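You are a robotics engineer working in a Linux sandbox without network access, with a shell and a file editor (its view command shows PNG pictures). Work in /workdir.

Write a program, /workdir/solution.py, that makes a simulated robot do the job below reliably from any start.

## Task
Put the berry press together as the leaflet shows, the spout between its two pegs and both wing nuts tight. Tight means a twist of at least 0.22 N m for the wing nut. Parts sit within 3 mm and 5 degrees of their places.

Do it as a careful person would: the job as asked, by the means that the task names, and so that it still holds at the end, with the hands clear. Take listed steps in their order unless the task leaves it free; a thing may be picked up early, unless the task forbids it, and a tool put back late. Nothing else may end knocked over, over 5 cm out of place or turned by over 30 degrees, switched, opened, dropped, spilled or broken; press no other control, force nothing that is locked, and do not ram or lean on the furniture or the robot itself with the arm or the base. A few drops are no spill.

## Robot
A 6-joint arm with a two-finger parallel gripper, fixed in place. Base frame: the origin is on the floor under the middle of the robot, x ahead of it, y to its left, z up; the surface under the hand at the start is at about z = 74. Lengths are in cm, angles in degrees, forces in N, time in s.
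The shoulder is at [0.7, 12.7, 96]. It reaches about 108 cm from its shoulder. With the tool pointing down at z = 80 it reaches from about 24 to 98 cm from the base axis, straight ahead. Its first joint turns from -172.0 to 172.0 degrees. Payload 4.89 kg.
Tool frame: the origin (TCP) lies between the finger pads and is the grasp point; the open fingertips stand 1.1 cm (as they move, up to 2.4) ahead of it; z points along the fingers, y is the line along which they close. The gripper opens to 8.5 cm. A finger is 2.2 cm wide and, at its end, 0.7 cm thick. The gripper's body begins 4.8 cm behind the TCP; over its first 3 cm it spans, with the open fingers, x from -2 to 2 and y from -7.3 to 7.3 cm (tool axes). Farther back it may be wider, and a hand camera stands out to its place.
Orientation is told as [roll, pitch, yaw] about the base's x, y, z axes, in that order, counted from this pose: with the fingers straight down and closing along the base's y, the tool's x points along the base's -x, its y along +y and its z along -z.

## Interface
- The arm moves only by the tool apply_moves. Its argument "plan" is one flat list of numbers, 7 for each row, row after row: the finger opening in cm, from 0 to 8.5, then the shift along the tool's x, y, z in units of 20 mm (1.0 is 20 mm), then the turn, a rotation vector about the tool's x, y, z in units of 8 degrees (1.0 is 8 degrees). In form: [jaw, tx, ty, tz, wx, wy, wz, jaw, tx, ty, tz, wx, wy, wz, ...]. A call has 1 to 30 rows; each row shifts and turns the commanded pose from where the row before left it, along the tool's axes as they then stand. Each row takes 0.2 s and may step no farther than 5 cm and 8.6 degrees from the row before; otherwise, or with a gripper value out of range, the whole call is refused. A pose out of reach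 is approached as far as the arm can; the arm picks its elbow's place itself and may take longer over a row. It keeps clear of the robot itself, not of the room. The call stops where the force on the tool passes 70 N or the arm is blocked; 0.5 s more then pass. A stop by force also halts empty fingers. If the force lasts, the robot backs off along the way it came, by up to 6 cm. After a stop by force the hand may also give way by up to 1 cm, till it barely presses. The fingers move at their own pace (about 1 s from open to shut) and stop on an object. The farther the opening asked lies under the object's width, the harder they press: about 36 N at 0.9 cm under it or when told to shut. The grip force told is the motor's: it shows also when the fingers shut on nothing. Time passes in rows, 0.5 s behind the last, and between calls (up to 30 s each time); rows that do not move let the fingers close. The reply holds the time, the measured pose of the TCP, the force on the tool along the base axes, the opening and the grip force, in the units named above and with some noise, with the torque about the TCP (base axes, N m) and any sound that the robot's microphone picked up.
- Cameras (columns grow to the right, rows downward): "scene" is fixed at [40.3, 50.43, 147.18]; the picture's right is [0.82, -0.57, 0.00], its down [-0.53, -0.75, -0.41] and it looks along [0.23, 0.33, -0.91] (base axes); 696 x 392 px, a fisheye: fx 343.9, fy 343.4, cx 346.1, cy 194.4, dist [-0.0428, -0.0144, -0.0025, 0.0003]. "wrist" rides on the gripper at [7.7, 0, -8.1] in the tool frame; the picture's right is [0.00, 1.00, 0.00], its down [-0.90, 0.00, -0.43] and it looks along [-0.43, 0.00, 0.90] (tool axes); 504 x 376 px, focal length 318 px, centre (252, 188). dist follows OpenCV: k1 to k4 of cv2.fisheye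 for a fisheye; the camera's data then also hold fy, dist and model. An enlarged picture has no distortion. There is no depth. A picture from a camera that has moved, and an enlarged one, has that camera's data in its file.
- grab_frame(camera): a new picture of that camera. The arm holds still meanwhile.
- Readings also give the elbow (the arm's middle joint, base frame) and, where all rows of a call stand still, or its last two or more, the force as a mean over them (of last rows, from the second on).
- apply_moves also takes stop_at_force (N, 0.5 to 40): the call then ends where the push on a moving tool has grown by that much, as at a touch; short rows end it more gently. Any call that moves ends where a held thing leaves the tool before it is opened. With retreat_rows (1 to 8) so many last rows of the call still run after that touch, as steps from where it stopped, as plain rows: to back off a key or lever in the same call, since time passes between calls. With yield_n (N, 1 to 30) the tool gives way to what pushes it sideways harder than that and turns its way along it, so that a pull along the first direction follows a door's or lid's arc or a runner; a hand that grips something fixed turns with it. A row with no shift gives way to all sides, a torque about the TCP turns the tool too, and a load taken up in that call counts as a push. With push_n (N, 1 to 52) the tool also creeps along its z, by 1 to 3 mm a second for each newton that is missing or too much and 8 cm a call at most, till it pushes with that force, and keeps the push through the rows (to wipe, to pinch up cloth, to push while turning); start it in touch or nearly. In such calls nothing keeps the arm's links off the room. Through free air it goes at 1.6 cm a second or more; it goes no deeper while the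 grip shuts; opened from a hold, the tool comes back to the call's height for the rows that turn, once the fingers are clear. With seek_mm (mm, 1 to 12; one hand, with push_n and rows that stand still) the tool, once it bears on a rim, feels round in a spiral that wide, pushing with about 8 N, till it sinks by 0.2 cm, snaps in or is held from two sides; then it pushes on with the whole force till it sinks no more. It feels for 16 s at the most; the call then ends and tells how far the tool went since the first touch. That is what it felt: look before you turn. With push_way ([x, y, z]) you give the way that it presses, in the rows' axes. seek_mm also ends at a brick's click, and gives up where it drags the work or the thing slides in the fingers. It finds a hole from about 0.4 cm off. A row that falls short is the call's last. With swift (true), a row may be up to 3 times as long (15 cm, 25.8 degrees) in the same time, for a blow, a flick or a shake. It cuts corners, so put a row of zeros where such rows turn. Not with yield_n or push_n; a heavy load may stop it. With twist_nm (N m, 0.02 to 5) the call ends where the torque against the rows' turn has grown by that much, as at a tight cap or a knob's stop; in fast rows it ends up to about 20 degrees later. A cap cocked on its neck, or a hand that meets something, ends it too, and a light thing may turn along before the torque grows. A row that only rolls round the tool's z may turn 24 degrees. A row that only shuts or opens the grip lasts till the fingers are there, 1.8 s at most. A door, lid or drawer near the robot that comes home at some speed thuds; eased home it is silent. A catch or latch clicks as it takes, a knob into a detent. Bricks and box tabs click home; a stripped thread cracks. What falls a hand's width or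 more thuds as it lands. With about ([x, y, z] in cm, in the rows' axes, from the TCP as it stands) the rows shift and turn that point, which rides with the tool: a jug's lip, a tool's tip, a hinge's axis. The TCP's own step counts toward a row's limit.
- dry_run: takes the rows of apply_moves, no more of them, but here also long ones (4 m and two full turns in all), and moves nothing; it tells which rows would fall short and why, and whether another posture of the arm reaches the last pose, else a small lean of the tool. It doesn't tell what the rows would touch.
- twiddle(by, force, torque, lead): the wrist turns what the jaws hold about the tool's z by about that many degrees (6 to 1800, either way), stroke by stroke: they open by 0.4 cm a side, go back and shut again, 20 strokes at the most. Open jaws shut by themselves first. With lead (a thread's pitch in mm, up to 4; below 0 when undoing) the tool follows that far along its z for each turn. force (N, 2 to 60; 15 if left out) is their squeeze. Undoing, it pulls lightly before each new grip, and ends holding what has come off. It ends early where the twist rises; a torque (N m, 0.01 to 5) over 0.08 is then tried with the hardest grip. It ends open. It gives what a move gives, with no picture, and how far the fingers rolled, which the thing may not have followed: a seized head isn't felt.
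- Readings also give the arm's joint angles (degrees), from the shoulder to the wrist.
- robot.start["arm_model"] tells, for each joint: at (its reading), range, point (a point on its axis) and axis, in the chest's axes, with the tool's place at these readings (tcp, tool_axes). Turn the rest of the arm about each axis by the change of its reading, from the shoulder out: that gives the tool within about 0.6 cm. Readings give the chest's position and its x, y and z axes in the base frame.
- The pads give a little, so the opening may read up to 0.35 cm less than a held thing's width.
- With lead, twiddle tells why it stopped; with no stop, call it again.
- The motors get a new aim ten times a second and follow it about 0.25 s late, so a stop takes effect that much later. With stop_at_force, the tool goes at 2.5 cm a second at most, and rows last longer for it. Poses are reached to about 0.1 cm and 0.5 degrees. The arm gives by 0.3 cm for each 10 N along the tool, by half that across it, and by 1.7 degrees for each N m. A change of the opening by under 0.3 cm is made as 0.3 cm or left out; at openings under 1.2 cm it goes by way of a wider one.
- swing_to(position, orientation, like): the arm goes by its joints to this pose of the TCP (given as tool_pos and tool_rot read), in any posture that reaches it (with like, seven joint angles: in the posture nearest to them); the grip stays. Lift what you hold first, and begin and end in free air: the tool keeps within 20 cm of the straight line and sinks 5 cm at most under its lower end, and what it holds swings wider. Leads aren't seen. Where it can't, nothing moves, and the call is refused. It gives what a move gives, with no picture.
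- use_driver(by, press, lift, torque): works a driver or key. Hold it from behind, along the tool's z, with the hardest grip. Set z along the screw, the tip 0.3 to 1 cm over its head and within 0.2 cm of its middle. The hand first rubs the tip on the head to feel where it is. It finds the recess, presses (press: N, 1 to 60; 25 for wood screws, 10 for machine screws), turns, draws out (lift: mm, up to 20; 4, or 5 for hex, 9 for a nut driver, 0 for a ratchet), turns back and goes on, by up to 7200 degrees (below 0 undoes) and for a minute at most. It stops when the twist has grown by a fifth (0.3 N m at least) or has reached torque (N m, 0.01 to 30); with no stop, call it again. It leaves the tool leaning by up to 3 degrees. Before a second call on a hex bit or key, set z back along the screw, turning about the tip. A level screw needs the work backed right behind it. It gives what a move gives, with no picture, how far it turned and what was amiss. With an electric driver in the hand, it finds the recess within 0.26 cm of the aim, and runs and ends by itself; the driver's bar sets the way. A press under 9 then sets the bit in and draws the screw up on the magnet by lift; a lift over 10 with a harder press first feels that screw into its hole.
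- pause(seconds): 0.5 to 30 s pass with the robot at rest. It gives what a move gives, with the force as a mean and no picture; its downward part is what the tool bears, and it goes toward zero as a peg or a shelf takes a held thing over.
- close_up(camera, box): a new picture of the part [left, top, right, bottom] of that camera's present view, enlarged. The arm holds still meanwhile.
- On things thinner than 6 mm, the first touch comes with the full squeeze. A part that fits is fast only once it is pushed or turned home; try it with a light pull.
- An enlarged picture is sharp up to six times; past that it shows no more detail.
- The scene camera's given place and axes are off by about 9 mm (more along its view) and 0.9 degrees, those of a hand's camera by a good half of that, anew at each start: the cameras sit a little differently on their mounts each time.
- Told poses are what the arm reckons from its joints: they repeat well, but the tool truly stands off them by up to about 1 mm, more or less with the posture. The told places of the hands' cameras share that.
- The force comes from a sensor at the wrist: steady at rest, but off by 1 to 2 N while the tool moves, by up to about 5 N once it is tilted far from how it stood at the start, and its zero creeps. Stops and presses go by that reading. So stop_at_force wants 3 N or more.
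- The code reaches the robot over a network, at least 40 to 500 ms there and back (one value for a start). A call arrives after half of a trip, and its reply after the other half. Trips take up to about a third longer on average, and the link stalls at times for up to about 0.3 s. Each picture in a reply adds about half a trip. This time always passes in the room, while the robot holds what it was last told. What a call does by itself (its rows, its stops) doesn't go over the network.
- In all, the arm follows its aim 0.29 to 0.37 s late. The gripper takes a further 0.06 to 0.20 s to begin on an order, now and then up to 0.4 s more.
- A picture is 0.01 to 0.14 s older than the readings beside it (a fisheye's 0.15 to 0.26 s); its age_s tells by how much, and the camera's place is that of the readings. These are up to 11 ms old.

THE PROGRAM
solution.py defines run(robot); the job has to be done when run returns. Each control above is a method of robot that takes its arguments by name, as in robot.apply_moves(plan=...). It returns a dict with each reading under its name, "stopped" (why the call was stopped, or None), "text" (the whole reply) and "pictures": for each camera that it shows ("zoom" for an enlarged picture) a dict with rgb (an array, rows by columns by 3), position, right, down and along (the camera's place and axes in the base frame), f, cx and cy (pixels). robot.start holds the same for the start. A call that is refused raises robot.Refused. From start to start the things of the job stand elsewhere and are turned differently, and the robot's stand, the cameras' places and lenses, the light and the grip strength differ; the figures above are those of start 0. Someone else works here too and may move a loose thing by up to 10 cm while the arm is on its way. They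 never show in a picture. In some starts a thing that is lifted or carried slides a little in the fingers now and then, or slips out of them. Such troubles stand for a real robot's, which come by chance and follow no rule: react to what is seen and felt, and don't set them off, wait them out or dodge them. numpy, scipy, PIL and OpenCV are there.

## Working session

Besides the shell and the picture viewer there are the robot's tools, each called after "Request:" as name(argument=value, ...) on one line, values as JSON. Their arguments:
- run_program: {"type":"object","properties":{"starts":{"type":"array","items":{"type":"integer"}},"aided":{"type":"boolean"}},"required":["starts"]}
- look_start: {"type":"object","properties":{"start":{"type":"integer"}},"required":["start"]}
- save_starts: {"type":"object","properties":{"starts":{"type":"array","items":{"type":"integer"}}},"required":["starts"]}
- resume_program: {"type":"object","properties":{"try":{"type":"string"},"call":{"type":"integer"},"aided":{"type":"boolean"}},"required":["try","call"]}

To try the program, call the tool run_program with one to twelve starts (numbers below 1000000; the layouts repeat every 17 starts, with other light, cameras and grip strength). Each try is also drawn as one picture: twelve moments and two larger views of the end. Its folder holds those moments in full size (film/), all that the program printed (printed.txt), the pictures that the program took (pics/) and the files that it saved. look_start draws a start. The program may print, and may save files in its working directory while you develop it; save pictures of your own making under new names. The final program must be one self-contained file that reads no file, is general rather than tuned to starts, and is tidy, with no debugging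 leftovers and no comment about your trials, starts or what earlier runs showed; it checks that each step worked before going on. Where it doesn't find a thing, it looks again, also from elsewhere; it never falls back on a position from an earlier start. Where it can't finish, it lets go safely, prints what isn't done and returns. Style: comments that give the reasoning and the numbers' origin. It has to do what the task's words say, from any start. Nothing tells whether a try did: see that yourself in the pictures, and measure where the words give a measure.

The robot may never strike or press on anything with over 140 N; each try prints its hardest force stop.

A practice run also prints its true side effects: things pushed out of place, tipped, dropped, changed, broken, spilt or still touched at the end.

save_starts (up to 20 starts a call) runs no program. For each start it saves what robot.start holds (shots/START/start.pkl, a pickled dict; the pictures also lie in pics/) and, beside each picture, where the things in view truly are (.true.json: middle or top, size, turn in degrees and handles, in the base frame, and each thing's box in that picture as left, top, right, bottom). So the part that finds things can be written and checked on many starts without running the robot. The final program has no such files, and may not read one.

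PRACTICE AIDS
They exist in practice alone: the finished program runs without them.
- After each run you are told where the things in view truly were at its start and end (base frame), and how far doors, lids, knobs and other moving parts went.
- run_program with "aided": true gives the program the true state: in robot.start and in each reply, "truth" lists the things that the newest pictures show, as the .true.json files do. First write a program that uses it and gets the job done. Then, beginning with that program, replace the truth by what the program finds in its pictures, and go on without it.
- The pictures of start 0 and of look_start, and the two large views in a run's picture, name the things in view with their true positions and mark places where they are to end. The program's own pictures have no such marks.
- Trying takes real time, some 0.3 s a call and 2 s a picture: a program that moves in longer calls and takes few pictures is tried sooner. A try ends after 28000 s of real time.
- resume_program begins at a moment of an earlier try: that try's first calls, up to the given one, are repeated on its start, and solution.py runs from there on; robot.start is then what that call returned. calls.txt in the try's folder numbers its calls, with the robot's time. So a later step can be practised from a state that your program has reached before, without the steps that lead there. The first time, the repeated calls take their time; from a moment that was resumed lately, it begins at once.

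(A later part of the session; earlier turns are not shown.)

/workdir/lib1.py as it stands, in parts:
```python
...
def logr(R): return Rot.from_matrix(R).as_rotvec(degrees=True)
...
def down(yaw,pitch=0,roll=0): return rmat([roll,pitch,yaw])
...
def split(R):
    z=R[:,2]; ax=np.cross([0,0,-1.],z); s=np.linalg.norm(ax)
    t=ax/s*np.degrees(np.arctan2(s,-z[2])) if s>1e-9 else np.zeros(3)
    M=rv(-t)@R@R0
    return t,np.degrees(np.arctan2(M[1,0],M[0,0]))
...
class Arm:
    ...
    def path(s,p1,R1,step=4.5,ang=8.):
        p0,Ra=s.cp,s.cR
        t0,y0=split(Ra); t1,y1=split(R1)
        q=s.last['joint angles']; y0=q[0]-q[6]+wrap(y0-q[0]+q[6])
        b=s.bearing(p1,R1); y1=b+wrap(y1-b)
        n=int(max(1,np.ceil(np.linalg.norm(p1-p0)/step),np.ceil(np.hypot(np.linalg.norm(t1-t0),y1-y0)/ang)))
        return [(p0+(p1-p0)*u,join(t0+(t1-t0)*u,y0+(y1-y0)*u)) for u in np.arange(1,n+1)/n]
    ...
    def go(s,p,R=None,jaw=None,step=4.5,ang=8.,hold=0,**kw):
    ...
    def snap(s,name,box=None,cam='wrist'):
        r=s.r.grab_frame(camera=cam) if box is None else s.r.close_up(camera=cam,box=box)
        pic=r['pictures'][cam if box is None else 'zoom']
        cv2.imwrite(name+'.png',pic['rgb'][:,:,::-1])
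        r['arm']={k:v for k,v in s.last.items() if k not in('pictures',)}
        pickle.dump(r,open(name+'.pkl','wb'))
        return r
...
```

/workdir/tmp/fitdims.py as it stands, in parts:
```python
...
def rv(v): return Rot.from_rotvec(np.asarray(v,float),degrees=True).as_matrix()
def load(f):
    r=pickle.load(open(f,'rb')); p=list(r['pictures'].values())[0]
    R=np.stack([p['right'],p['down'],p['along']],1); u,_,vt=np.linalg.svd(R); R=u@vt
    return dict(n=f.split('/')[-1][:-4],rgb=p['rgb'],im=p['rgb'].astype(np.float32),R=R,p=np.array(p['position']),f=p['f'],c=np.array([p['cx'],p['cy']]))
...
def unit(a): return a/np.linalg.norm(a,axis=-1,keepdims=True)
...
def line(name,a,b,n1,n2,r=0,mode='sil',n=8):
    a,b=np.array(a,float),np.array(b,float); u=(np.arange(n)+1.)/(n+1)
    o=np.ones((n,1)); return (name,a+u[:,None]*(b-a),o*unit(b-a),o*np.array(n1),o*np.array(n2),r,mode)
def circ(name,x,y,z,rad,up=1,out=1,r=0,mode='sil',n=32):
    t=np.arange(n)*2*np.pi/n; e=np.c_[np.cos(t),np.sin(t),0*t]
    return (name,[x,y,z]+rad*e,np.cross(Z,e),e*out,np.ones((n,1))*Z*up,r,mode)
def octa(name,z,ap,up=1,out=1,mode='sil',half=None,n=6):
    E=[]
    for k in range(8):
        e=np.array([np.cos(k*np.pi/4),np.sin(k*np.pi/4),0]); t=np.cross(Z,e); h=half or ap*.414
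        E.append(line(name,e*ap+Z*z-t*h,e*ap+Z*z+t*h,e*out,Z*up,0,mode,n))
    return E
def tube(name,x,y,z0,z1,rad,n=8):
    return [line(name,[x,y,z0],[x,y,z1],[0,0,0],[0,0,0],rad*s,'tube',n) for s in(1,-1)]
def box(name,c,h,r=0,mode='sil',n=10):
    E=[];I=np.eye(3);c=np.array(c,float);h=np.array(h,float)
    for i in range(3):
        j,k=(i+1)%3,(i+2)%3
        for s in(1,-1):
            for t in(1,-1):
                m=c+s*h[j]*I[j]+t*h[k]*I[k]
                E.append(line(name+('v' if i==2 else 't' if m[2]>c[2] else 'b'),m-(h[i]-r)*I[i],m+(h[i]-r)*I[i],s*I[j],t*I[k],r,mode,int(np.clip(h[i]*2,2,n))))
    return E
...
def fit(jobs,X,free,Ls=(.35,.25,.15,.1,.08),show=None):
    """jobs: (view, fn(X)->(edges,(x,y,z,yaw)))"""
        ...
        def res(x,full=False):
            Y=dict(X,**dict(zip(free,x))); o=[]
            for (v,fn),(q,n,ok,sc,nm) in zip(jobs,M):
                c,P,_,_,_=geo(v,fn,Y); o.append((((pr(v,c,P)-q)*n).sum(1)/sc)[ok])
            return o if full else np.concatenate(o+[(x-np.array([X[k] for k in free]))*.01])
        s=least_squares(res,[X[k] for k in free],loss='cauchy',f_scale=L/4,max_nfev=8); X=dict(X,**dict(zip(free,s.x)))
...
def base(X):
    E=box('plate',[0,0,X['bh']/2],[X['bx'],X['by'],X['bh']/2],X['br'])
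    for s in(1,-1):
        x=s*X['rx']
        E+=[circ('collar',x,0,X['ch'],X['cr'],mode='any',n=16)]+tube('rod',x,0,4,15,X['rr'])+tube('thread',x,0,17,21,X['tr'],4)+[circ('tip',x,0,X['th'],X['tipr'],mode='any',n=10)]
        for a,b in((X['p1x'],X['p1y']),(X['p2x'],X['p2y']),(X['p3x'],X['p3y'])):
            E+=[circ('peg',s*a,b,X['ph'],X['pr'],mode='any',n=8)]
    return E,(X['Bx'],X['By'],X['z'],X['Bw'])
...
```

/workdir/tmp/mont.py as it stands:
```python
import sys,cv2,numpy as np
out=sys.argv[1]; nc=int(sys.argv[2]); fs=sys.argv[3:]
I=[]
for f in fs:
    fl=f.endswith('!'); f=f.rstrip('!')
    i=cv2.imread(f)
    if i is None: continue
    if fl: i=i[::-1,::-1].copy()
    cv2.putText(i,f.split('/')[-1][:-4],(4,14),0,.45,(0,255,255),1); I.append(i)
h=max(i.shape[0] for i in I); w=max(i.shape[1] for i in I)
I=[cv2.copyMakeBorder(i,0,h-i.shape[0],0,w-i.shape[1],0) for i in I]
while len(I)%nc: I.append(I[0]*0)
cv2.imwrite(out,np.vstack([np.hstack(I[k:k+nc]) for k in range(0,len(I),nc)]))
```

View /workdir/tmp/m1.png

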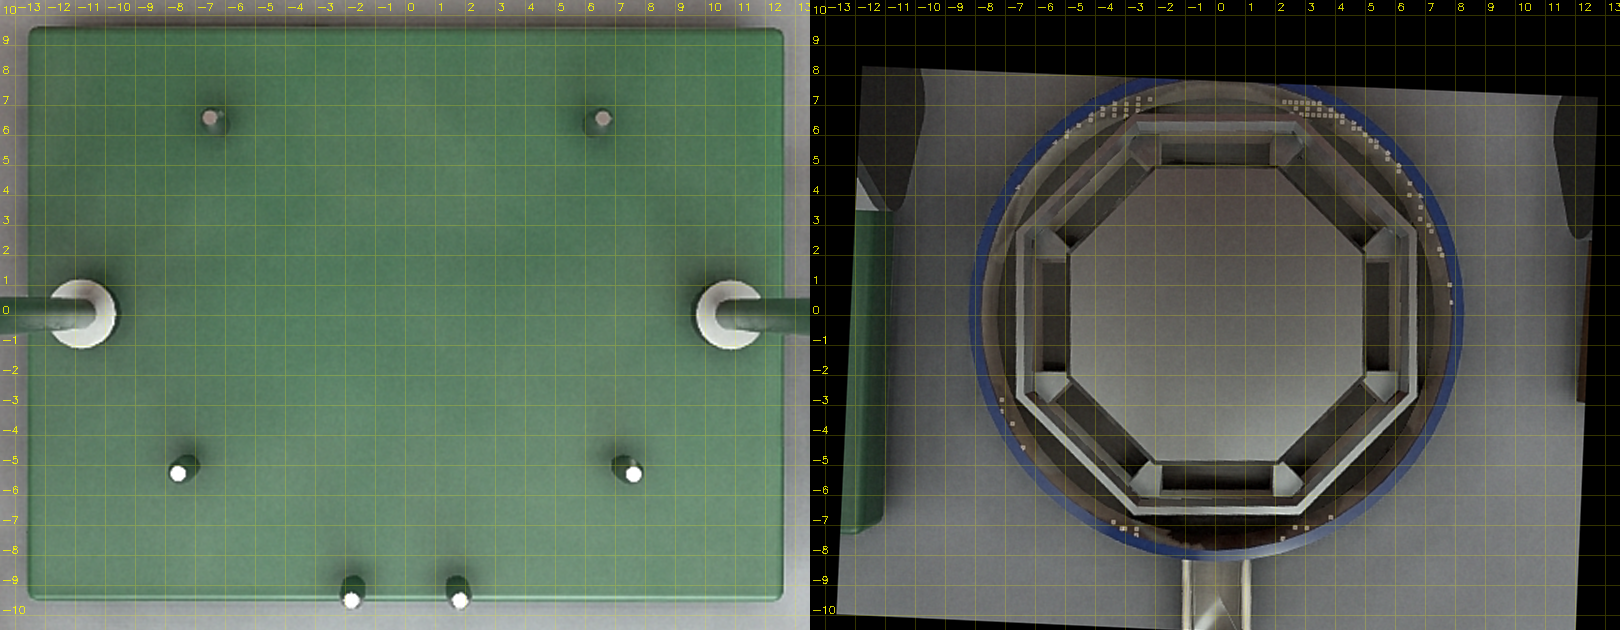

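```bash
cd /workdir; sed -i 's/int(np.clip(h\[i\]\*2,2,n))/(2 if h[i]<1.4 else 5 if h[i]<4 else n)/' tmp/fitdims.py; time python3 tmp/fitdims.py 2>&1 | tail -8
```

```text
                         ~~~~~~~~^^^
    return self.f(x, *self.args, **self.kwargs)
           ~~~~~~^^^^^^^^^^^^^^^^^^^^^^^^^^^^^^
  File "/workdir/tmp/fitdims.py", line 80, in res
    c,P,_,_,_=geo(v,fn,Y); o.append((((pr(v,c,P)-q)*n).sum(1)/sc)[ok])
                                       ~~~~~~~~~^~
ValueError: operands could not be broadcast together with shapes (248,2) (236,2) 
real	0m0.517s
user	0m0.657s
sys	0m0.052s
```

```bash
cd /workdir; sed -i 's/(2 if h\[i\]<1.4 else 5 if h\[i\]<4 else n)/(2 if i==2 else n)/; s/(x-np.array(\[X\[k\] for k in free\]))\*.01/(x-np.array([X[k] for k in free]))*.05/; s/s=least_squares(res,\[X\[k\] for k in free\],loss=.cauchy.,f_scale=L\/4,max_nfev=8); X=dict(X,\*\*dict(zip(free,s.x)))/x0=np.array([X[k] for k in free],float); s=least_squares(lambda d:res(x0+d),x0*0,loss="cauchy",f_scale=L\/4,max_nfev=8); s.x=s.x+x0; X=dict(X,**dict(zip(free,s.x)))/' tmp/fitdims.py; time python3 tmp/fitdims.py 2>&1 | tail -8
```

```text
{'c0': 0.212, 'c1': -0.155, 'c2': 0.08, 'c3': 0.11, 'c4': 0.429, 'c5': 0.569, 'Bx': 58.713, 'By': 39.598, 'Bw': -44.951, 'bh': 2.277}
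collar:284/0.074  peg:514/0.071  plateb:36/0.090  platet:334/0.033  platev:14/0.044  rod:261/0.052  thread:56/0.021  tip:35/0.067
base0z:0.075  base1z:0.037  base2z:0.038  base3z:0.108  base4z:0.043  base5z:0.055  base6z:0.092  base7z:0.053  base8z:0.041  base9z:0.041  base10z:0.054
{'c0': 0.21, 'c1': -0.148, 'c2': 0.068, 'c3': 0.103, 'c4': 0.608, 'c5': 0.594, 'Bx': 58.718, 'By': 39.611, 'Bw': -44.916, 'bh': 2.696, 'bx': 12.501, 'by': 9.494, 'br': 0.573, 'rx': 10.39, 'ch': 3.422, 'cr': 1.097, 'rr': 0.494, 'tr': 0.499, 'th': 21.61, 'tipr': 0.403, 'p1x': 6.147, 'p1y': 6.147, 'p2x': 7.12, 'p2y': -4.986, 'p3x': 1.699, 'p3y': -8.937, 'ph': 4.209, 'pr': 0.217}
collar:311/0.012  peg:527/0.012  plateb:32/0.051  platet:335/0.015  platev:14/0.024  rod:305/0.017  thread:59/0.018  tip:48/0.021
base0z:0.012  base1z:0.011  base2z:0.019  base3z:0.009  base4z:0.021  base5z:0.020  base6z:0.008  base7z:0.028  base8z:0.010  base9z:0.014  base10z:0.012
real	0m20.028s
user	0m24.862s
sys	0m0.072s
```

```bash
cd /workdir; cat > tmp/fd2.py <<'E'
import sys; sys.path.insert(0,'tmp')
from fitdims import *
X=pickle.load(open('tmp/X.pkl','rb'))
def base2(X):
    E,p=base(X); E=[e for e in E if e[0] not in('plateb','platev')]
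    for s in(1,-1):
        for a,b in((X['p1x'],X['p1y']),(X['p2x'],X['p2y']),(X['p3x'],X['p3y'])):
            E+=tube('pegside',s*a,b,3.0,3.7,X['pR'],2)
    return E,p
X.update(bh=2.6,br=.3,pR=.35)
J=[(load(D+f'base{i}z.pkl'),base2) for i in range(11)]
X=fit(J,X,'c0 c1 c2 c3 c4 c5 Bx By Bw bh bx by br rx ch cr rr tr th tipr p1x p1y p2x p2y p3x p3y ph pr pR'.split(),(.15,.12,.1))
JH=[(load(D+f'hoop{i}z.pkl'),hoop) for i in range(4)]
X=fit(JH,X,'Hx Hy Hw hh ho ho2 hi'.split())
JP=[(load(D+f'pan{i}z.pkl'),pan) for i in range(1,5)]+[(load('runs/003_start0/pan_topz.pkl'),pan)]
X=fit(JP,X,'Px Py Pw Ph Po Pi Oh Oo Fh Fo'.split(),(.25,.2,.15,.1,.08),show=['pan2z','pan4z'])
pickle.dump(X,open('tmp/X2.pkl','wb'))
fit(J+JH+JP,X,'c0 c1 c2 c3 c4 c5 c6 z Bx By Bw Hx Hy Hw Px Py Pw'.split(),(.1,.1))
E
python3 tmp/fd2.py
```

```text
{'c0': 0.191, 'c1': -0.151, 'c2': 0.07, 'c3': 0.105, 'c4': 0.6, 'c5': 0.582, 'Bx': 58.717, 'By': 39.611, 'Bw': -44.919, 'bh': 2.576, 'bx': 12.47, 'by': 9.473, 'br': 0.3, 'rx': 10.392, 'ch': 3.433, 'cr': 1.098, 'rr': 0.494, 'tr': 0.499, 'th': 21.614, 'tipr': 0.403, 'p1x': 6.149, 'p1y': 6.152, 'p2x': 7.121, 'p2y': -4.984, 'p3x': 1.698, 'p3y': -8.936, 'ph': 4.22, 'pr': 0.216, 'pR': 0.396}
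collar:310/0.011  peg:527/0.011  pegside:247/0.014  platet:331/0.012  rod:306/0.016  thread:59/0.016  tip:48/0.020
base0z:0.010  base1z:0.012  base2z:0.017  base3z:0.008  base4z:0.021  base5z:0.019  base6z:0.007  base7z:0.027  base8z:0.009  base9z:0.014  base10z:0.010
{'Hx': 52.486, 'Hy': 67.548, 'Hw': -125.509, 'hh': 2.321, 'ho': 6.653, 'ho2': 6.638, 'hi': 5.34}
bot:24/0.008  in:60/0.009  top:142/0.006
hoop0z:0.005  hoop1z:0.011  hoop2z:0.006  hoop3z:0.007
{'Px': 74.659, 'Py': 21.414, 'Pw': -42.725, 'Ph': 2.859, 'Po': 8.222, 'Pi': 7.847, 'Oh': 2.636, 'Oo': 6.704, 'Fh': 2.243, 'Fo': 4.952}
floor:239/0.006  oct:172/0.006  rimi:39/0.013  rimo:154/0.006
pan1z:0.018  pan2z:0.007  pan3z:0.003  pan4z:0.006  pan_topz:0.005
{'c0': 0.191, 'c1': -0.154, 'c2': 0.08, 'c3': 0.107, 'c4': 0.6, 'c5': 0.584, 'c6': -0.0, 'z': 74.0, 'Bx': 58.717, 'By': 39.611, 'Bw': -44.93, 'Hx': 52.485, 'Hy': 67.548, 'Hw': -125.519, 'Px': 74.66, 'Py': 21.414, 'Pw': -42.734}
bot:24/0.008  collar:310/0.011  floor:239/0.006  in:60/0.009  oct:172/0.006  peg:527/0.011  pegside:247/0.014  platet:331/0.012  rimi:39/0.013  rimo:154/0.006  rod:306/0.016  thread:59/0.018  tip:48/0.020  top:142/0.006
base0z:0.009  base1z:0.012  base2z:0.017  base3z:0.008  base4z:0.021  base5z:0.019  base6z:0.007  base7z:0.026  base8z:0.009  base9z:0.014  base10z:0.009  hoop0z:0.006  hoop1z:0.011  hoop2z:0.005  hoop3z:0.007  pan1z:0.017  pan2z:0.007  pan3z:0.003  pan4z:0.006  pan_topz:0.005
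```

View /workdir/tmp/m1.png

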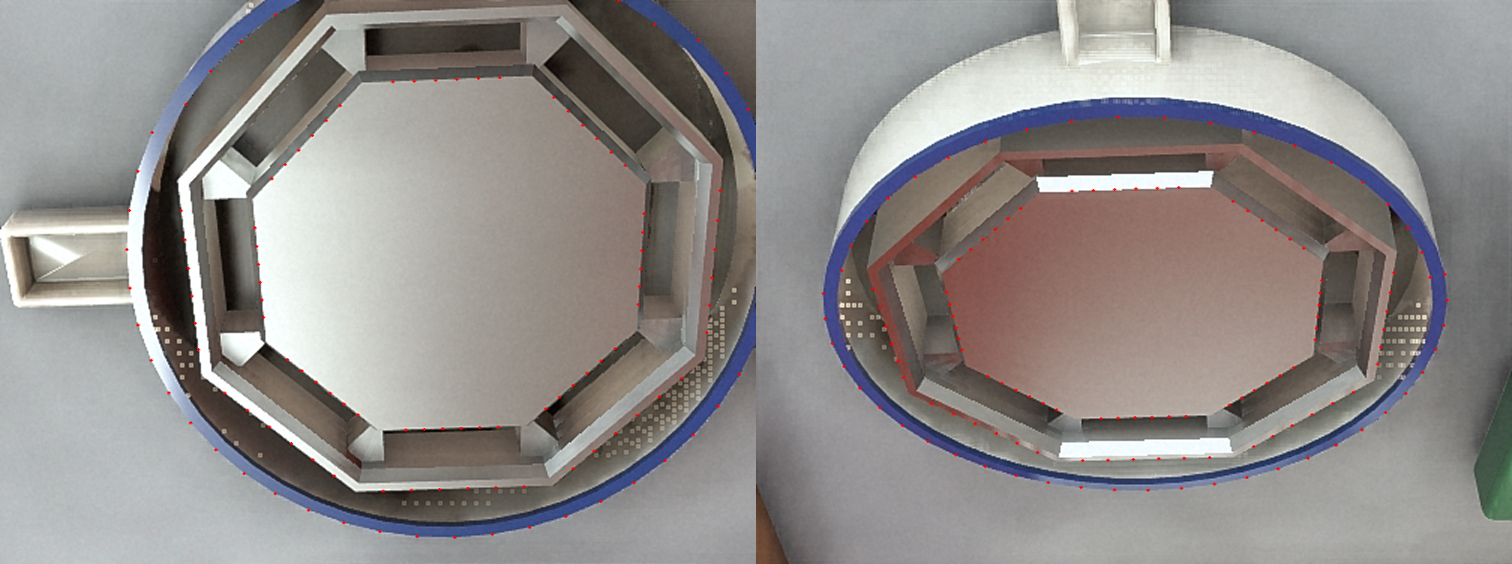

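```bash
cd /workdir; cat > tmp/fd3.py <<'E'
import sys; sys.path.insert(0,'tmp')
from fitdims import *
X=pickle.load(open('tmp/X2.pkl','rb'))
def pan2(X):
    E=[]
    for nm,(z,a) in dict(ot=('Oh','Oi'),oc=('Och','Oc'),ic=('Ich','Ic')).items(): E+=octa(nm,X[z],X[a],1,-1 if nm[0]=='o' else 1,mode='any',half=1.8)
    for s in(1,-1): E+=[line('sp',[s*X['sw'],-8.6,X['sh']],[s*X['sw'],-11.5,X['sh']],[s,0,0],Z,.0),line('spi',[s*X['swi'],-8.6,X['sh']],[s*X['swi'],-11.3,X['sh']],[-s,0,0],Z,.0)]
    E+=[line('spe',[-1,-X['sl'],X['sh']],[1,-X['sl'],X['sh']],[0,-1,0],Z,0)]
    for k in range(8):
        R=rv([0,0,45*k])
        for s in(1,-1): E+=[line('pe',R@[5.3,s*X['pl'],X['plh']],R@[6.,s*X['pl'],X['plh']],R@[0,-s,0],Z,0,'any',2)]
    return E,(X['Px'],X['Py'],X['z'],X['Pw'])
X.update(Oi=6.45,Och=2.1,Oc=6.22,Ich=1.9,Ic=5.18,sw=1.15,sh=1.4,swi=.85,sl=11.9,pl=1.95,plh=2.1)
JP=[(load(D+f'pan{i}z.pkl'),pan2) for i in range(1,5)]+[(load('runs/003_start0/pan_topz.pkl'),pan2)]+[(load(D+f'pan{i}.pkl'),pan2) for i in range(1,5)]
X=fit(JP,X,'Oi Och Oc Ich Ic sw sh swi sl pl plh'.split(),(.15,.1,.08,.06))
def nut(X):
    E=[circ('hub',0,0,X['nh'],X['nr'],mode='any',n=24),circ('hole',0,0,X['nh'],X['ni'],1,-1,mode='any',n=16),circ('hubb',0,0,0,X['nr'],-1,n=24)]
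    pts=[(1.1,X['w0']),(X['w1x'],X['w1z']),(X['w2x'],X['w2z']),(X['w3x'],X['w3z']),(X['w4x'],X['nh'])]
    for s in(1,-1):
        for (a,b),(c,d) in zip(pts,pts[1:]):
            n=unit(np.array([s*(d-b),0,-(c-a)]))
            for t in(1,-1): E.append(line('wing',[s*a,t*X['wt'],b],[s*c,t*X['wt'],d],n,[0,t,0],0,'sil',4))
        for a,b in pts[2:4]: E.append(line('wtip',[s*a,-.2,b],[s*a,.2,b],[s,0,0],Z,0,'any',2))
    return E,(X['Nx'],X['Ny'],X['z'],X['Nw'])
X.update(nh=1.3,nr=1.1,ni=.575,w0=.3,w1x=2.15,w1z=.8,w2x=2.5,w2z=2.1,w3x=1.85,w3z=2.4,w4x=1.,wt=.2,Nx=64.5,Ny=-2.7,Nw=135)
JN=[(load(D+f'nut{i}z.pkl'),nut) for i in range(4)]
X=fit(JN,X,'Nx Ny Nw nh nr ni w0 w1x w1z w2x w2z w3x w3z w4x wt'.split(),(.2,.15,.1,.06,.05))
def beam(X):
    E=box('b',[0,0,X['Eh']/2],[X['El'],X['Ew'],X['Eh']/2],X['Er'])
    for s in(1,-1): E+=[circ('hole',s*X['Ehx'],0,X['Eh'],X['Ehr'],1,-1,mode='any',n=16)]
    return E,(X['Ex'],X['Ey'],X['z'],X['Eyaw'])
X.update(Eh=2.2,El=12.4,Ew=1.8,Er=.1,Ehx=10.4,Ehr=.6,Ex=92.5,Ey=17.3,Eyaw=43)
JE=[(load(D+f'beam{i}z.pkl'),beam) for i in range(3)]
X=fit(JE,X,'Ex Ey Eyaw Eh El Ew Ehx Ehr'.split())
def ram(X):
    E=[circ('top',0,0,X['Rh'],X['Rr'],mode='any',n=24),circ('disc',0,0,X['Dh'],X['Dr'],r=.15,n=32),circ('discb',0,0,0,X['Dr'],-1,r=.15,n=32)]+tube('stem',0,0,4,11,X['Rr'])
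    return E,(X['Rx'],X['Ry'],X['z'],0)
X.update(Rh=12,Rr=1.6,Dh=1.6,Dr=4.95,Rx=42.1,Ry=84)
JR=[(load(D+f'ram{i}z.pkl'),ram) for i in (0,2)]+[(load('runs/003_start0/ram_oblz.pkl'),ram)]
X=fit(JR,X,'Rx Ry Rh Rr Dh Dr'.split())
def holder(X):
    E=[]
    for i in range(4):
        for j in(-1,1): E+=[e for e in box('s',[(i-1.5)*X['sx'],j*X['sy'],X['Sh']-5.5],[X['St'],X['Sw'],5.5],X['Sr'],n=4) if e[0]!='sb']
    return E,(X['Sx'],X['Sy'],X['z'],X['Syaw'])
X.update(sx=5,sy=3.4,Sh=11.8,St=.5,Sw=1.9,Sr=.1,Sx=30,Sy=46.7,Syaw=-54)
JS=[(load(D+f'holder{i}z.pkl'),holder) for i in range(4)]
X=fit(JS,X,'Sx Sy Syaw sx sy Sh St Sw Sr'.split(),(.25,.15,.1,.08))
def hoop2(X): return octa('lip',X['lz'],X['hi'],-1,-1)+octa('skirt',0,X['hb'],-1,-1),(X['Hx'],X['Hy'],X['z'],X['Hw'])
X.update(lz=1.9,hb=6.5)
def hoop3(X):
    E,p=hoop2(X); return [e[:6]+('any',) for e in E],p
pickle.dump(X,open('tmp/X3.pkl','wb'))
fit([JN[3],JE[1],JR[1],JS[1]],X,['z'],(.05,),show=['nut3z','beam1z','ram2z','holder1z'])
E
python3 tmp/fd3.py | grep -v 'z:0'
```

```text
{'Oi': 6.435, 'Och': 2.233, 'Oc': 6.241, 'Ich': 1.929, 'Ic': 5.142, 'sw': 1.191, 'sh': 1.345, 'swi': 0.913, 'sl': 11.893, 'pl': 1.943, 'plh': 1.838}
ic:418/0.016  oc:409/0.016  ot:420/0.011  pe:278/0.011  sp:70/0.016  spe:36/0.007  spi:56/0.027
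{'Nx': 64.498, 'Ny': -2.736, 'Nw': 134.983, 'nh': 1.371, 'nr': 1.046, 'ni': 0.551, 'w0': 0.29, 'w1x': 2.055, 'w1z': 0.66, 'w2x': 2.474, 'w2z': 2.075, 'w3x': 1.784, 'w3z': 2.478, 'w4x': 0.895, 'wt': 0.181}
hole:64/0.010  hub:92/0.011  hubb:32/0.022  wing:136/0.010  wtip:32/0.016
{'Ex': 92.538, 'Ey': 17.272, 'Eyaw': 42.782, 'Eh': 2.235, 'El': 12.4, 'Ew': 1.809, 'Ehx': 10.389, 'Ehr': 0.572}
bb:20/0.009  bt:90/0.011  bv:6/0.011  hole:91/0.016
{'Rx': 42.162, 'Ry': 83.978, 'Rh': 12.053, 'Rr': 1.598, 'Dh': 1.855, 'Dr': 4.901}
disc:45/0.015  discb:24/0.013  stem:48/0.014  top:72/0.008
{'Sx': 30.022, 'Sy': 46.699, 'Syaw': -53.483, 'sx': 4.995, 'sy': 3.38, 'Sh': 11.793, 'St': 0.504, 'Sw': 1.876, 'Sr': 0.175}
st:237/0.010  sv:125/0.022
{'z': 74.001}
bb:10/0.008  bt:30/0.010  bv:2/0.005  disc:14/0.015  discb:5/0.024  hole:48/0.015  hub:23/0.011  hubb:10/0.013  st:59/0.011  stem:16/0.010  sv:32/0.020  top:24/0.003  wing:31/0.007  wtip:8/0.027
```

View /workdir/tmp/m1.png

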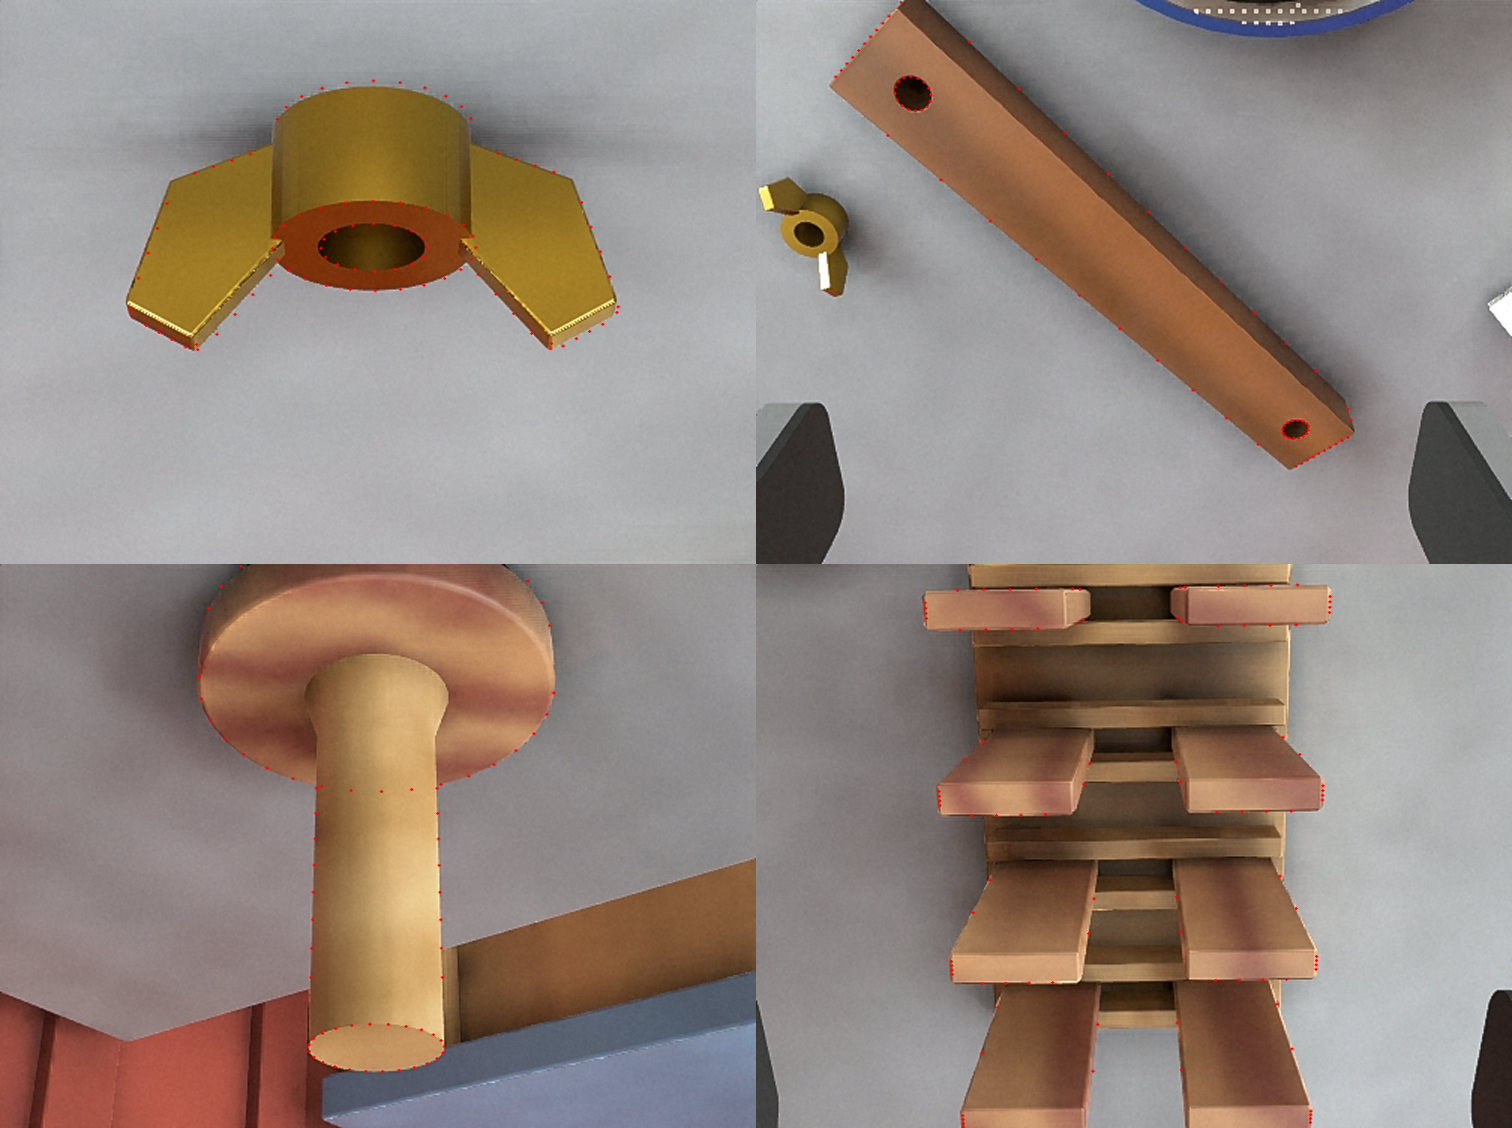

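```bash
cd /workdir
cat lib1.py > solution.py; cat >> solution.py <<'E'
def dirv(a): return np.array([np.cos(np.radians(a)),np.sin(np.radians(a)),0])
Z=np.array([0,0,1.])
def say(a,s):
    r=a.last; print(f"{s}: t{r['time_s']} p{r['tool_pos']} r{r['tool_rot']} F{r['ft_force']} M{r['ft_torque']} gap{r['finger_gap']} g{r['grasp_force']}",r['stopped'] or '',[l for l in r['text'].split('\n') if 'sound' in l or 'hear' in l])
def fine(a,p,R):
    a.go(p,R,step=3)
    for i in range(2):
        ep,er=np.array(p)-a.p,logr(R@a.R.T)
        if np.abs(ep).max()<.05 and np.abs(er).max()<.25: break
        a.go(a.cp+ep,rv(er)@a.cR)
    a.cp,a.cR=np.array(p,float),R
def touch(a,dz,f,step=.3): a.go(a.cp-Z*dz,step=step,stop_at_force=f)
def grip(a,j): a.go(a.cp,jaw=j)
def truth(a,name,snap):
    r=a.snap(snap)
    for t in r['truth']:
        if t['name']==name: print('   ',t['name'],t['centre'],t['yaw'],t['tilt'],t.get('foot_top_z'))
def over(a,p,R,z,jaw=None):
    a.go([*a.cp[:2],z]); a.go([*p[:2],z],R,jaw=jaw); fine(a,p,R)
def run(robot):
    a=Arm(robot)
    B=np.array([58.717,39.611,0]);Bw=-44.93;P=np.array([74.66,21.414,0]);Pw=-42.73
    phi=-90
    over(a,P+dirv(Pw+phi)*8.18+Z*80,down(Pw+phi+90),104,1.2); say(a,'above pan'); a.snap('p0')
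    touch(a,1.95,6); say(a,'down'); a.snap('p1')
    a.go(a.cp-dirv(Pw+phi)*.15,jaw=0,hold=3); say(a,'grip')
    a.go(a.cp+Z*3,step=1,hold=3); say(a,'lift'); truth(a,'juice pan','p2')
    a.go([*a.cp[:2],102],hold=3); say(a,'lift'); truth(a,'juice pan','p3')
    over(a,B+dirv(Bw+phi)*8.03+Z*83.5,down(Bw+phi+90),102); say(a,'above base');truth(a,'juice pan','p4')
    touch(a,4,6); say(a,'down');truth(a,'juice pan','p5')
    a.go(a.cp+dirv(Bw+phi)*.1,jaw=1.2,hold=3); say(a,'open')
    a.go(a.cp+Z*3,step=1); a.go([*a.cp[:2],100]);truth(a,'juice pan','p6')
    S=np.array([30.02,46.7,0]);Sw=-53.5
    for n,(i,j,k) in enumerate([(0,1,90),(1,1,45),(2,1,0)]):
        s=S+dirv(Sw)*(i-1.5)*5+dirv(Sw+90)*j*3.4
        over(a,s+Z*89,down(Sw+90),108,2.6); a.snap(f's{n}a')
        touch(a,3.5,6,.5); grip(a,0); say(a,'stave')
        a.go(a.cp+Z*3,step=1,hold=3); say(a,'lift');a.snap(f's{n}b')
        yaw=Bw+k+(90 if k<90 else -90)+180*(k<90)
        over(a,B+dirv(Bw+k)*5.7+Z*(90.5 if k else 103),down(yaw),108); say(a,'above');a.snap(f's{n}c')
        touch(a,4 if k else 17,6); say(a,'down');a.snap(f's{n}d')
        if not k: break
        grip(a,2.2); a.go(a.cp+Z*4,step=1);truth(a,'press stave',f's{n}e')
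E
```

```text
(no output)
```

Request:
run_program(starts=[0], aided=true)

```text
start 0: the program ran to its end; ended at 137 s after 79 calls; force stops 0; side effects: bp stave6 is still touched; bp base is still touched; picture: runs/007_start0/film.png
truly, at the start (base frame, cm): juice pan middle [73.4, 20.1, 75.4], turned -43.0 degrees; press stave middle [22.8, 50.7, 80.3], turned 36.0 degrees; press stave middle [25.8, 46.7, 80.3], turned 36.0 degrees; press stave middle [28.8, 42.7, 80.3], turned 36.0 degrees; press stave middle [31.8, 38.6, 80.3], turned 36.0 degrees; press stave middle [28.3, 54.7, 80.3], turned 36.0 degrees; press stave middle [31.3, 50.7, 80.3], turned 36.0 degrees; press stave middle [34.2, 46.7, 80.3], turned 36.0 degrees; press stave middle [37.2, 42.7, 80.3], turned 36.0 degrees; basket hoop middle [52.4, 67.5, 75.1], turned -126.0 degrees; press ram middle [42.1, 84.0, 80.0], turned 45.0 degrees; press beam middle [92.5, 17.3, 75.1], turned 43.0 degrees; wing nut middle [64.5, -2.7, 75.2], turned 135.0 degrees; wing nut middle [90.7, 5.1, 75.2], turned 18.0 degrees; berry press base middle [58.7, 39.6, 84.8], turned -45.0 degrees; stave holder middle [30.0, 46.7, 75.4], turned -54.0 degrees
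truly, at the end (base frame, cm): juice pan middle [70.0, 16.7, 75.4], turned -42.0 degrees; press stave middle [22.8, 50.7, 80.3], turned 36.0 degrees; press stave middle [25.8, 46.7, 80.3], turned 36.0 degrees; press stave middle [28.8, 42.7, 80.3], turned 36.0 degrees; press stave middle [31.8, 38.6, 80.3], turned 36.0 degrees; press stave middle [62.7, 43.6, 82.1], turned -45.0 degrees; press stave middle [64.4, 39.5, 82.1], turned -90.0 degrees; press stave middle [62.8, 35.6, 86.3], turned -135.0 degrees; press stave middle [37.2, 42.7, 80.3], turned 36.0 degrees; basket hoop middle [52.4, 67.5, 75.1], turned -126.0 degrees; press ram middle [42.1, 84.0, 80.0], turned 45.0 degrees; press beam middle [92.5, 17.3, 75.1], turned 43.0 degrees; wing nut middle [64.5, -2.7, 75.2], turned 135.0 degrees; berry press base middle [58.7, 39.6, 84.8], turned -45.0 degrees; leaflet middle [84.8, 52.8, 87.3], turned -40.0 degrees; stave holder middle [30.0, 46.7, 75.4], turned -54.0 degrees
ged by as much as was asked; the commanded pose now lies on the row's line, as far along as the tool got []
    press stave [22.8, 50.7, 80.3] 36.0 0 [74.8, 85.8]
    press stave [25.8, 46.7, 80.3] 36.0 0 [74.8, 85.8]
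    press stave [28.8, 42.7, 80.3] 36.0 0 [74.8, 85.8]
    press stave [31.8, 38.6, 80.3] 36.0 0 [74.8, 85.8]
    press stave [62.7, 43.6, 82.1] -45.0 0 [76.6, 87.6]
    press stave [31.3, 50.7, 80.3] 36.0 0 [74.8, 85.8]
    press stave [34.2, 46.7, 80.3] 36.0 0 [74.8, 85.8]
    press stave [37.2, 42.7, 80.3] 36.0 0 [74.8, 85.8]
stave: t76.2 p[31.24, 50.69, 85.49] r[0.0, 0.2, 36.7] F[0.2, -0.1, 0.1] M[0.0, 0.04, 0.02] gap0.99 g36.2  []
lift: t78.4 p[31.25, 50.68, 88.52] r[0.0, 0.2, 36.7] F[0.4, -0.1, -1.2] M[0.0, 0.07, -0.01] gap0.99 g36.0  []
above: t89.4 p[64.39, 39.56, 90.53] r[-0.1, -0.1, -90.3] F[0.2, -0.4, -0.2] M[0.05, 0.04, 0.02] gap0.99 g36.3  []
STOP stopped in row 14: the force on the tool changed by as much as was asked; the commanded pose now lies on the row's line, as far along as the tool got []
down: t93.3 p[64.42, 39.61, 87.3] r[-0.1, 0.0, -90.2] F[-0.1, -0.1, 0.3] M[0.05, -0.05, 0.02] gap0.99 g36.5 stopped in row 14: the force on the tool changed by as much as was asked; the commanded pose now lies on the row's line, as far along as the tool got []
    press stave [22.8, 50.7, 80.3] 36.0 0 [74.8, 85.8]
    press stave [25.8, 46.7, 80.3] 36.0 0 [74.8, 85.8]
    press stave [28.8, 42.7, 80.3] 36.0 0 [74.8, 85.8]
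    press stave [31.8, 38.6, 80.3] 36.0 0 [74.8, 85.8]
    press stave [62.7, 43.6, 82.1] -45.0 0 [76.6, 87.6]
    press stave [64.4, 39.5, 82.1] -90.0 0 [76.6, 87.6]
    press stave [34.2, 46.7, 80.3] 36.0 0 [74.8, 85.8]
    press stave [37.2, 42.7, 80.3] 36.0 0 [74.8, 85.8]
stave: t112.6 p[34.29, 46.76, 85.52] r[0.2, 0.0, 36.5] F[0.1, -0.4, 0.4] M[0.04, 0.02, 0.02] gap0.99 g35.3  []
lift: t114.8 p[34.25, 46.74, 88.51] r[0.2, 0.0, 36.5] F[0.1, 0.3, -1.2] M[-0.05, 0.01, -0.01] gap0.99 g35.4  []
above: t126.2 p[62.77, 35.52, 102.93] r[0.1, 0.3, -135.0] F[0.1, -0.4, -0.2] M[0.05, 0.01, 0.02] gap0.99 g35.7  []
STOP stopped in row 9: the force on the tool changed by as much as was asked; the commanded pose now lies on the row's line, as far along as the tool got []
down: t136.2 p[62.72, 35.55, 91.96] r[0.3, 0.3, -135.1] F[-2.4, 0.9, 1.5] M[-0.1, -0.16, -0.04] gap0.99 g36.2 stopped in row 9: the force on the tool changed by as much as was asked; the commanded pose now lies on the row's line, as far along as the tool got []
```

```bash
cd /workdir/runs/007_start0; grep -v 'press stave' printed.txt | cut -c1-200 | head -20; python3 ../../tmp/mont.py ../../tmp/m1.png 3 p0.png p1.png p2.png p3.png s0c.png s2d.png
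```

```text
above pan: t6.1 p[69.09, 15.43, 79.99] r[-0.1, -0.1, -42.6] F[0.3, 0.0, 0.0] M[0.0, 0.05, 0.03] gap1.25 g0.1  []
STOP stopped in row 7: the force on the tool changed by as much as was asked; the commanded pose now lies on the row's line, as far along as the tool got []
down: t9.0 p[69.12, 15.46, 78.5] r[-0.1, -0.1, -42.6] F[-0.2, -0.1, 0.5] M[-0.01, -0.01, 0.01] gap1.25 g0.0 stopped in row 7: the force on the tool changed by as much as was asked; the commanded pose 
grip: t11.1 p[69.18, 15.51, 78.51] r[-0.1, -0.1, -42.7] F[-0.6, -1.4, 0.4] M[-0.07, 0.01, -0.03] gap0.52 g34.4  []
lift: t13.3 p[69.19, 15.55, 81.49] r[0.2, 0.2, -42.6] F[0.1, 0.0, -4.5] M[-0.19, 0.17, -0.02] gap0.6 g35.1  []
    juice pan [73.2, 19.9, 77.2] -43.0 11 [73.9, 80.5]
STOP stopped in row 5: the held thing left the tool; the commanded pose is now the measured one []
lift: t15.5 p[69.22, 15.5, 98.89] r[0.1, 0.1, -42.6] F[0.5, 0.1, -1.2] M[-0.03, 0.07, -0.01] gap0.0 g26.5 stopped in row 5: the held thing left the tool; the commanded pose is now the measured one []
    juice pan [70.0, 16.7, 75.4] -42.0 0 [74.0, 76.8]
above base: t21.6 p[53.07, 33.89, 83.51] r[-0.1, 0.1, -44.9] F[0.3, 0.1, 0.2] M[-0.02, 0.05, 0.03] gap0.0 g26.4  []
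    juice pan [70.0, 16.7, 75.4] -42.0 0 [74.0, 76.8]
down: t25.8 p[53.09, 33.88, 79.42] r[-0.1, 0.1, -44.9] F[0.1, -0.5, 0.3] M[0.07, 0.02, 0.03] gap0.0 g26.1  []
    juice pan [70.0, 16.7, 75.4] -42.0 0 [74.0, 76.8]
open: t28.0 p[53.02, 33.85, 79.42] r[-0.1, 0.1, -44.9] F[0.3, -0.3, 0.1] M[0.05, 0.05, 0.02] gap1.2 g0.1  []
    juice pan [70.0, 16.7, 75.4] -42.0 0 [74.0, 76.8]
stave: t44.5 p[28.31, 54.81, 85.57] r[0.0, -0.1, 36.7] F[0.0, -0.8, -0.3] M[0.09, -0.02, 0.03] gap0.99 g35.9  []
lift: t46.7 p[28.32, 54.8, 88.56] r[0.0, -0.1, 36.7] F[0.3, -0.1, -0.7] M[-0.01, 0.03, 0.0] gap0.99 g35.6  []
above: t55.5 p[62.76, 43.65, 90.45] r[-0.2, -0.1, -44.9] F[0.5, 0.2, 0.0] M[-0.04, 0.07, 0.01] gap0.99 g35.7  []
STOP stopped in row 12: the force on the tool changed by as much as was asked; the commanded pose now lies on the row's line, as far along as the tool got []
down: t59.1 p[62.75, 43.62, 87.87] r[-0.1, -0.1, -44.9] F[-0.4, -0.3, 0.6] M[0.07, -0.06, 0.02] gap0.99 g35.4 stopped in row 12: the force on the tool changed by as much as was asked; the commanded po
```

View /workdir/tmp/m1.png

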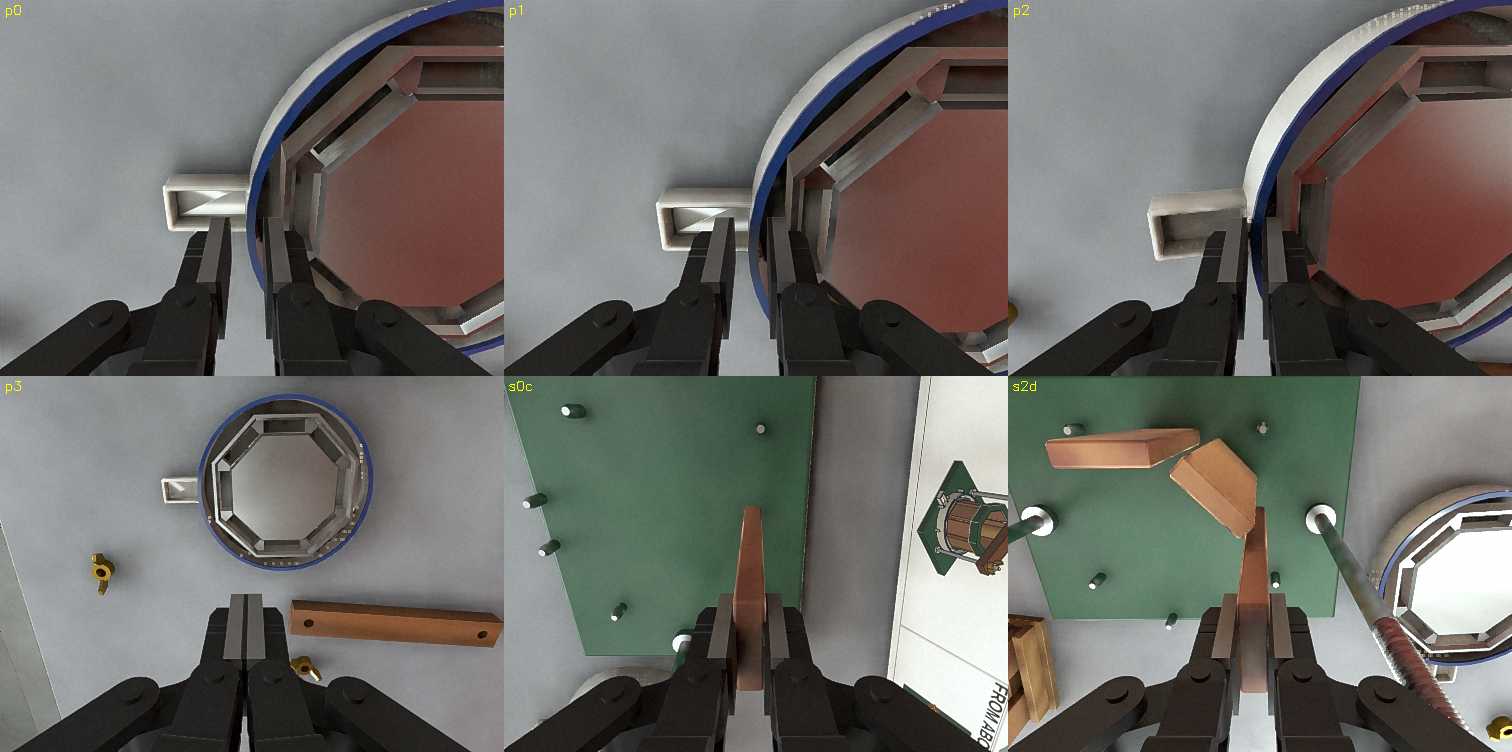

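```bash
cd /workdir
cat lib1.py > lib2.py; cat >> lib2.py <<'E'
def dirv(a): return np.array([np.cos(np.radians(a)),np.sin(np.radians(a)),0])
Z=np.array([0,0,1.])
def say(a,s):
    r=a.last; print(f"{s}: t{r['time_s']} p{r['tool_pos']} r{r['tool_rot']} F{r['ft_force']} M{r['ft_torque']} gap{r['finger_gap']} g{r['grasp_force']}",(r['stopped'] or '')[:45],[l for l in r['text'].split('\n') if 'sound' in l or 'hear' in l] or '')
def fine(a,p,R):
    a.go(p,R,step=3)
    for i in range(2):
        ep,er=np.array(p)-a.p,logr(R@a.R.T)
        if np.abs(ep).max()<.05 and np.abs(er).max()<.25: break
        a.go(a.cp+ep,rv(er)@a.cR)
    a.cp,a.cR=np.array(p,float),R
def touch(a,dz,f,step=.3): a.go(a.cp-Z*dz,step=step,stop_at_force=f)
def grip(a,j): a.go(a.cp,jaw=j)
def truth(a,name,snap,near=None):
    r=a.snap(snap)
    for t in r['truth']:
        if t['name']==name and (near is None or np.linalg.norm(np.array(t['centre'][:2])-near[:2])<2.5): print('   ',t['name'],t['centre'],t['yaw'],t['tilt'],t.get('foot_top_z'))
def over(a,p,R,z,jaw=None):
    a.go([*a.cp[:2],z]); a.go([*p[:2],z],R,jaw=jaw); fine(a,p,R)
B=np.array([58.717,39.611,0]);Bw=-44.93
E
sed -i "s/print('STOP',s.last\['stopped'\],\[l for l in s.last\['text'\].split('\\\\n') if 'reach' in l\]); s.sync()/[print(l) for l in s.last['text'].split('\\\\n') if 'reach' in l]; s.sync()/" lib2.py; grep -n "reach" lib2.py
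cat lib2.py > solution.py; cat >> solution.py <<'E'
def run(robot):
    a=Arm(robot)
    P=np.array([74.66,21.414,0]);Pw=-42.73
    phi=-90
    over(a,P+dirv(Pw+phi)*7.3+Z*80,down(Pw+phi+90),104,2.5); say(a,'above pan')
    touch(a,2.6,6); say(a,'down'); a.snap('p1')
    a.go(a.cp+Z*.1-dirv(Pw+phi)*.06); grip(a,0); say(a,'grip'); z0=a.cp[2]
    a.go(a.cp+Z*3,step=.5,hold=3); say(a,'lift'); truth(a,'juice pan','p2')
    a.go([*a.cp[:2],102],step=2,hold=3); say(a,'lift'); truth(a,'juice pan','p3')
    if a.last['finger_gap']<1: return
    over(a,B+dirv(Bw+phi)*7.24+Z*(z0+5.5),down(Bw+phi+90),102); say(a,'above base');truth(a,'juice pan','p4')
    touch(a,4,8); say(a,'down');truth(a,'juice pan','p5')
    grip(a,2.4); say(a,'open')
    a.go(a.cp+Z*3,step=1); a.go([*a.cp[:2],100]);truth(a,'juice pan','p6')
    S=np.array([30.02,46.7,0]);Sw=-53.5
    for n,(i,j,k,yaw) in enumerate([(3,1,0,0),(3,-1,180,180),(2,1,90,0),(2,-1,45,-45),(1,1,135,-135),(1,-1,-45,45),(0,1,-135,135),(0,-1,-90,0)]):
        s=S+dirv(Sw)*(i-1.5)*5+dirv(Sw+90)*j*3.4
        edge=k%180==0
        over(a,s+Z*89,down(Sw+(0 if edge else 90)),108,4.8 if edge else 2.6)
        touch(a,3.2,6,.5); grip(a,0); say(a,'stave')
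        a.go(a.cp+Z*3,step=1)
        over(a,B+dirv(Bw+k)*5.7+Z*91.5,down(Bw+yaw),108); a.snap(f's{n}c')
        touch(a,4,6); say(a,'down')
        grip(a,4.6 if edge else 1.8); a.go(a.cp+Z*4,step=1);truth(a,'press stave',f's{n}e',a.cp)
    H=np.array([52.485,67.548,0]);Hw=-125.52
    over(a,H+dirv(Hw)*6+Z*80,down(Hw+90),108,2.6); touch(a,2.6,6); grip(a,0); say(a,'hoop')
    a.go(a.cp+Z*3,step=1,hold=3); say(a,'lift'); truth(a,'basket hoop','h0')
    over(a,B+dirv(Bw-90)*6+Z*92.5,down(Bw),102); truth(a,'basket hoop','h1')
    touch(a,4,6); say(a,'down'); truth(a,'basket hoop','h2')
    grip(a,2.2); a.go(a.cp+Z*4,step=1); a.go([*a.cp[:2],104]); truth(a,'basket hoop','h3')
E
```

```text
45:            if s.last['stopped'] or 'out of reach' in s.last['text']:
46:                [print(l) for l in s.last['text'].split('\n') if 'reach' in l]; s.sync(); return False
```

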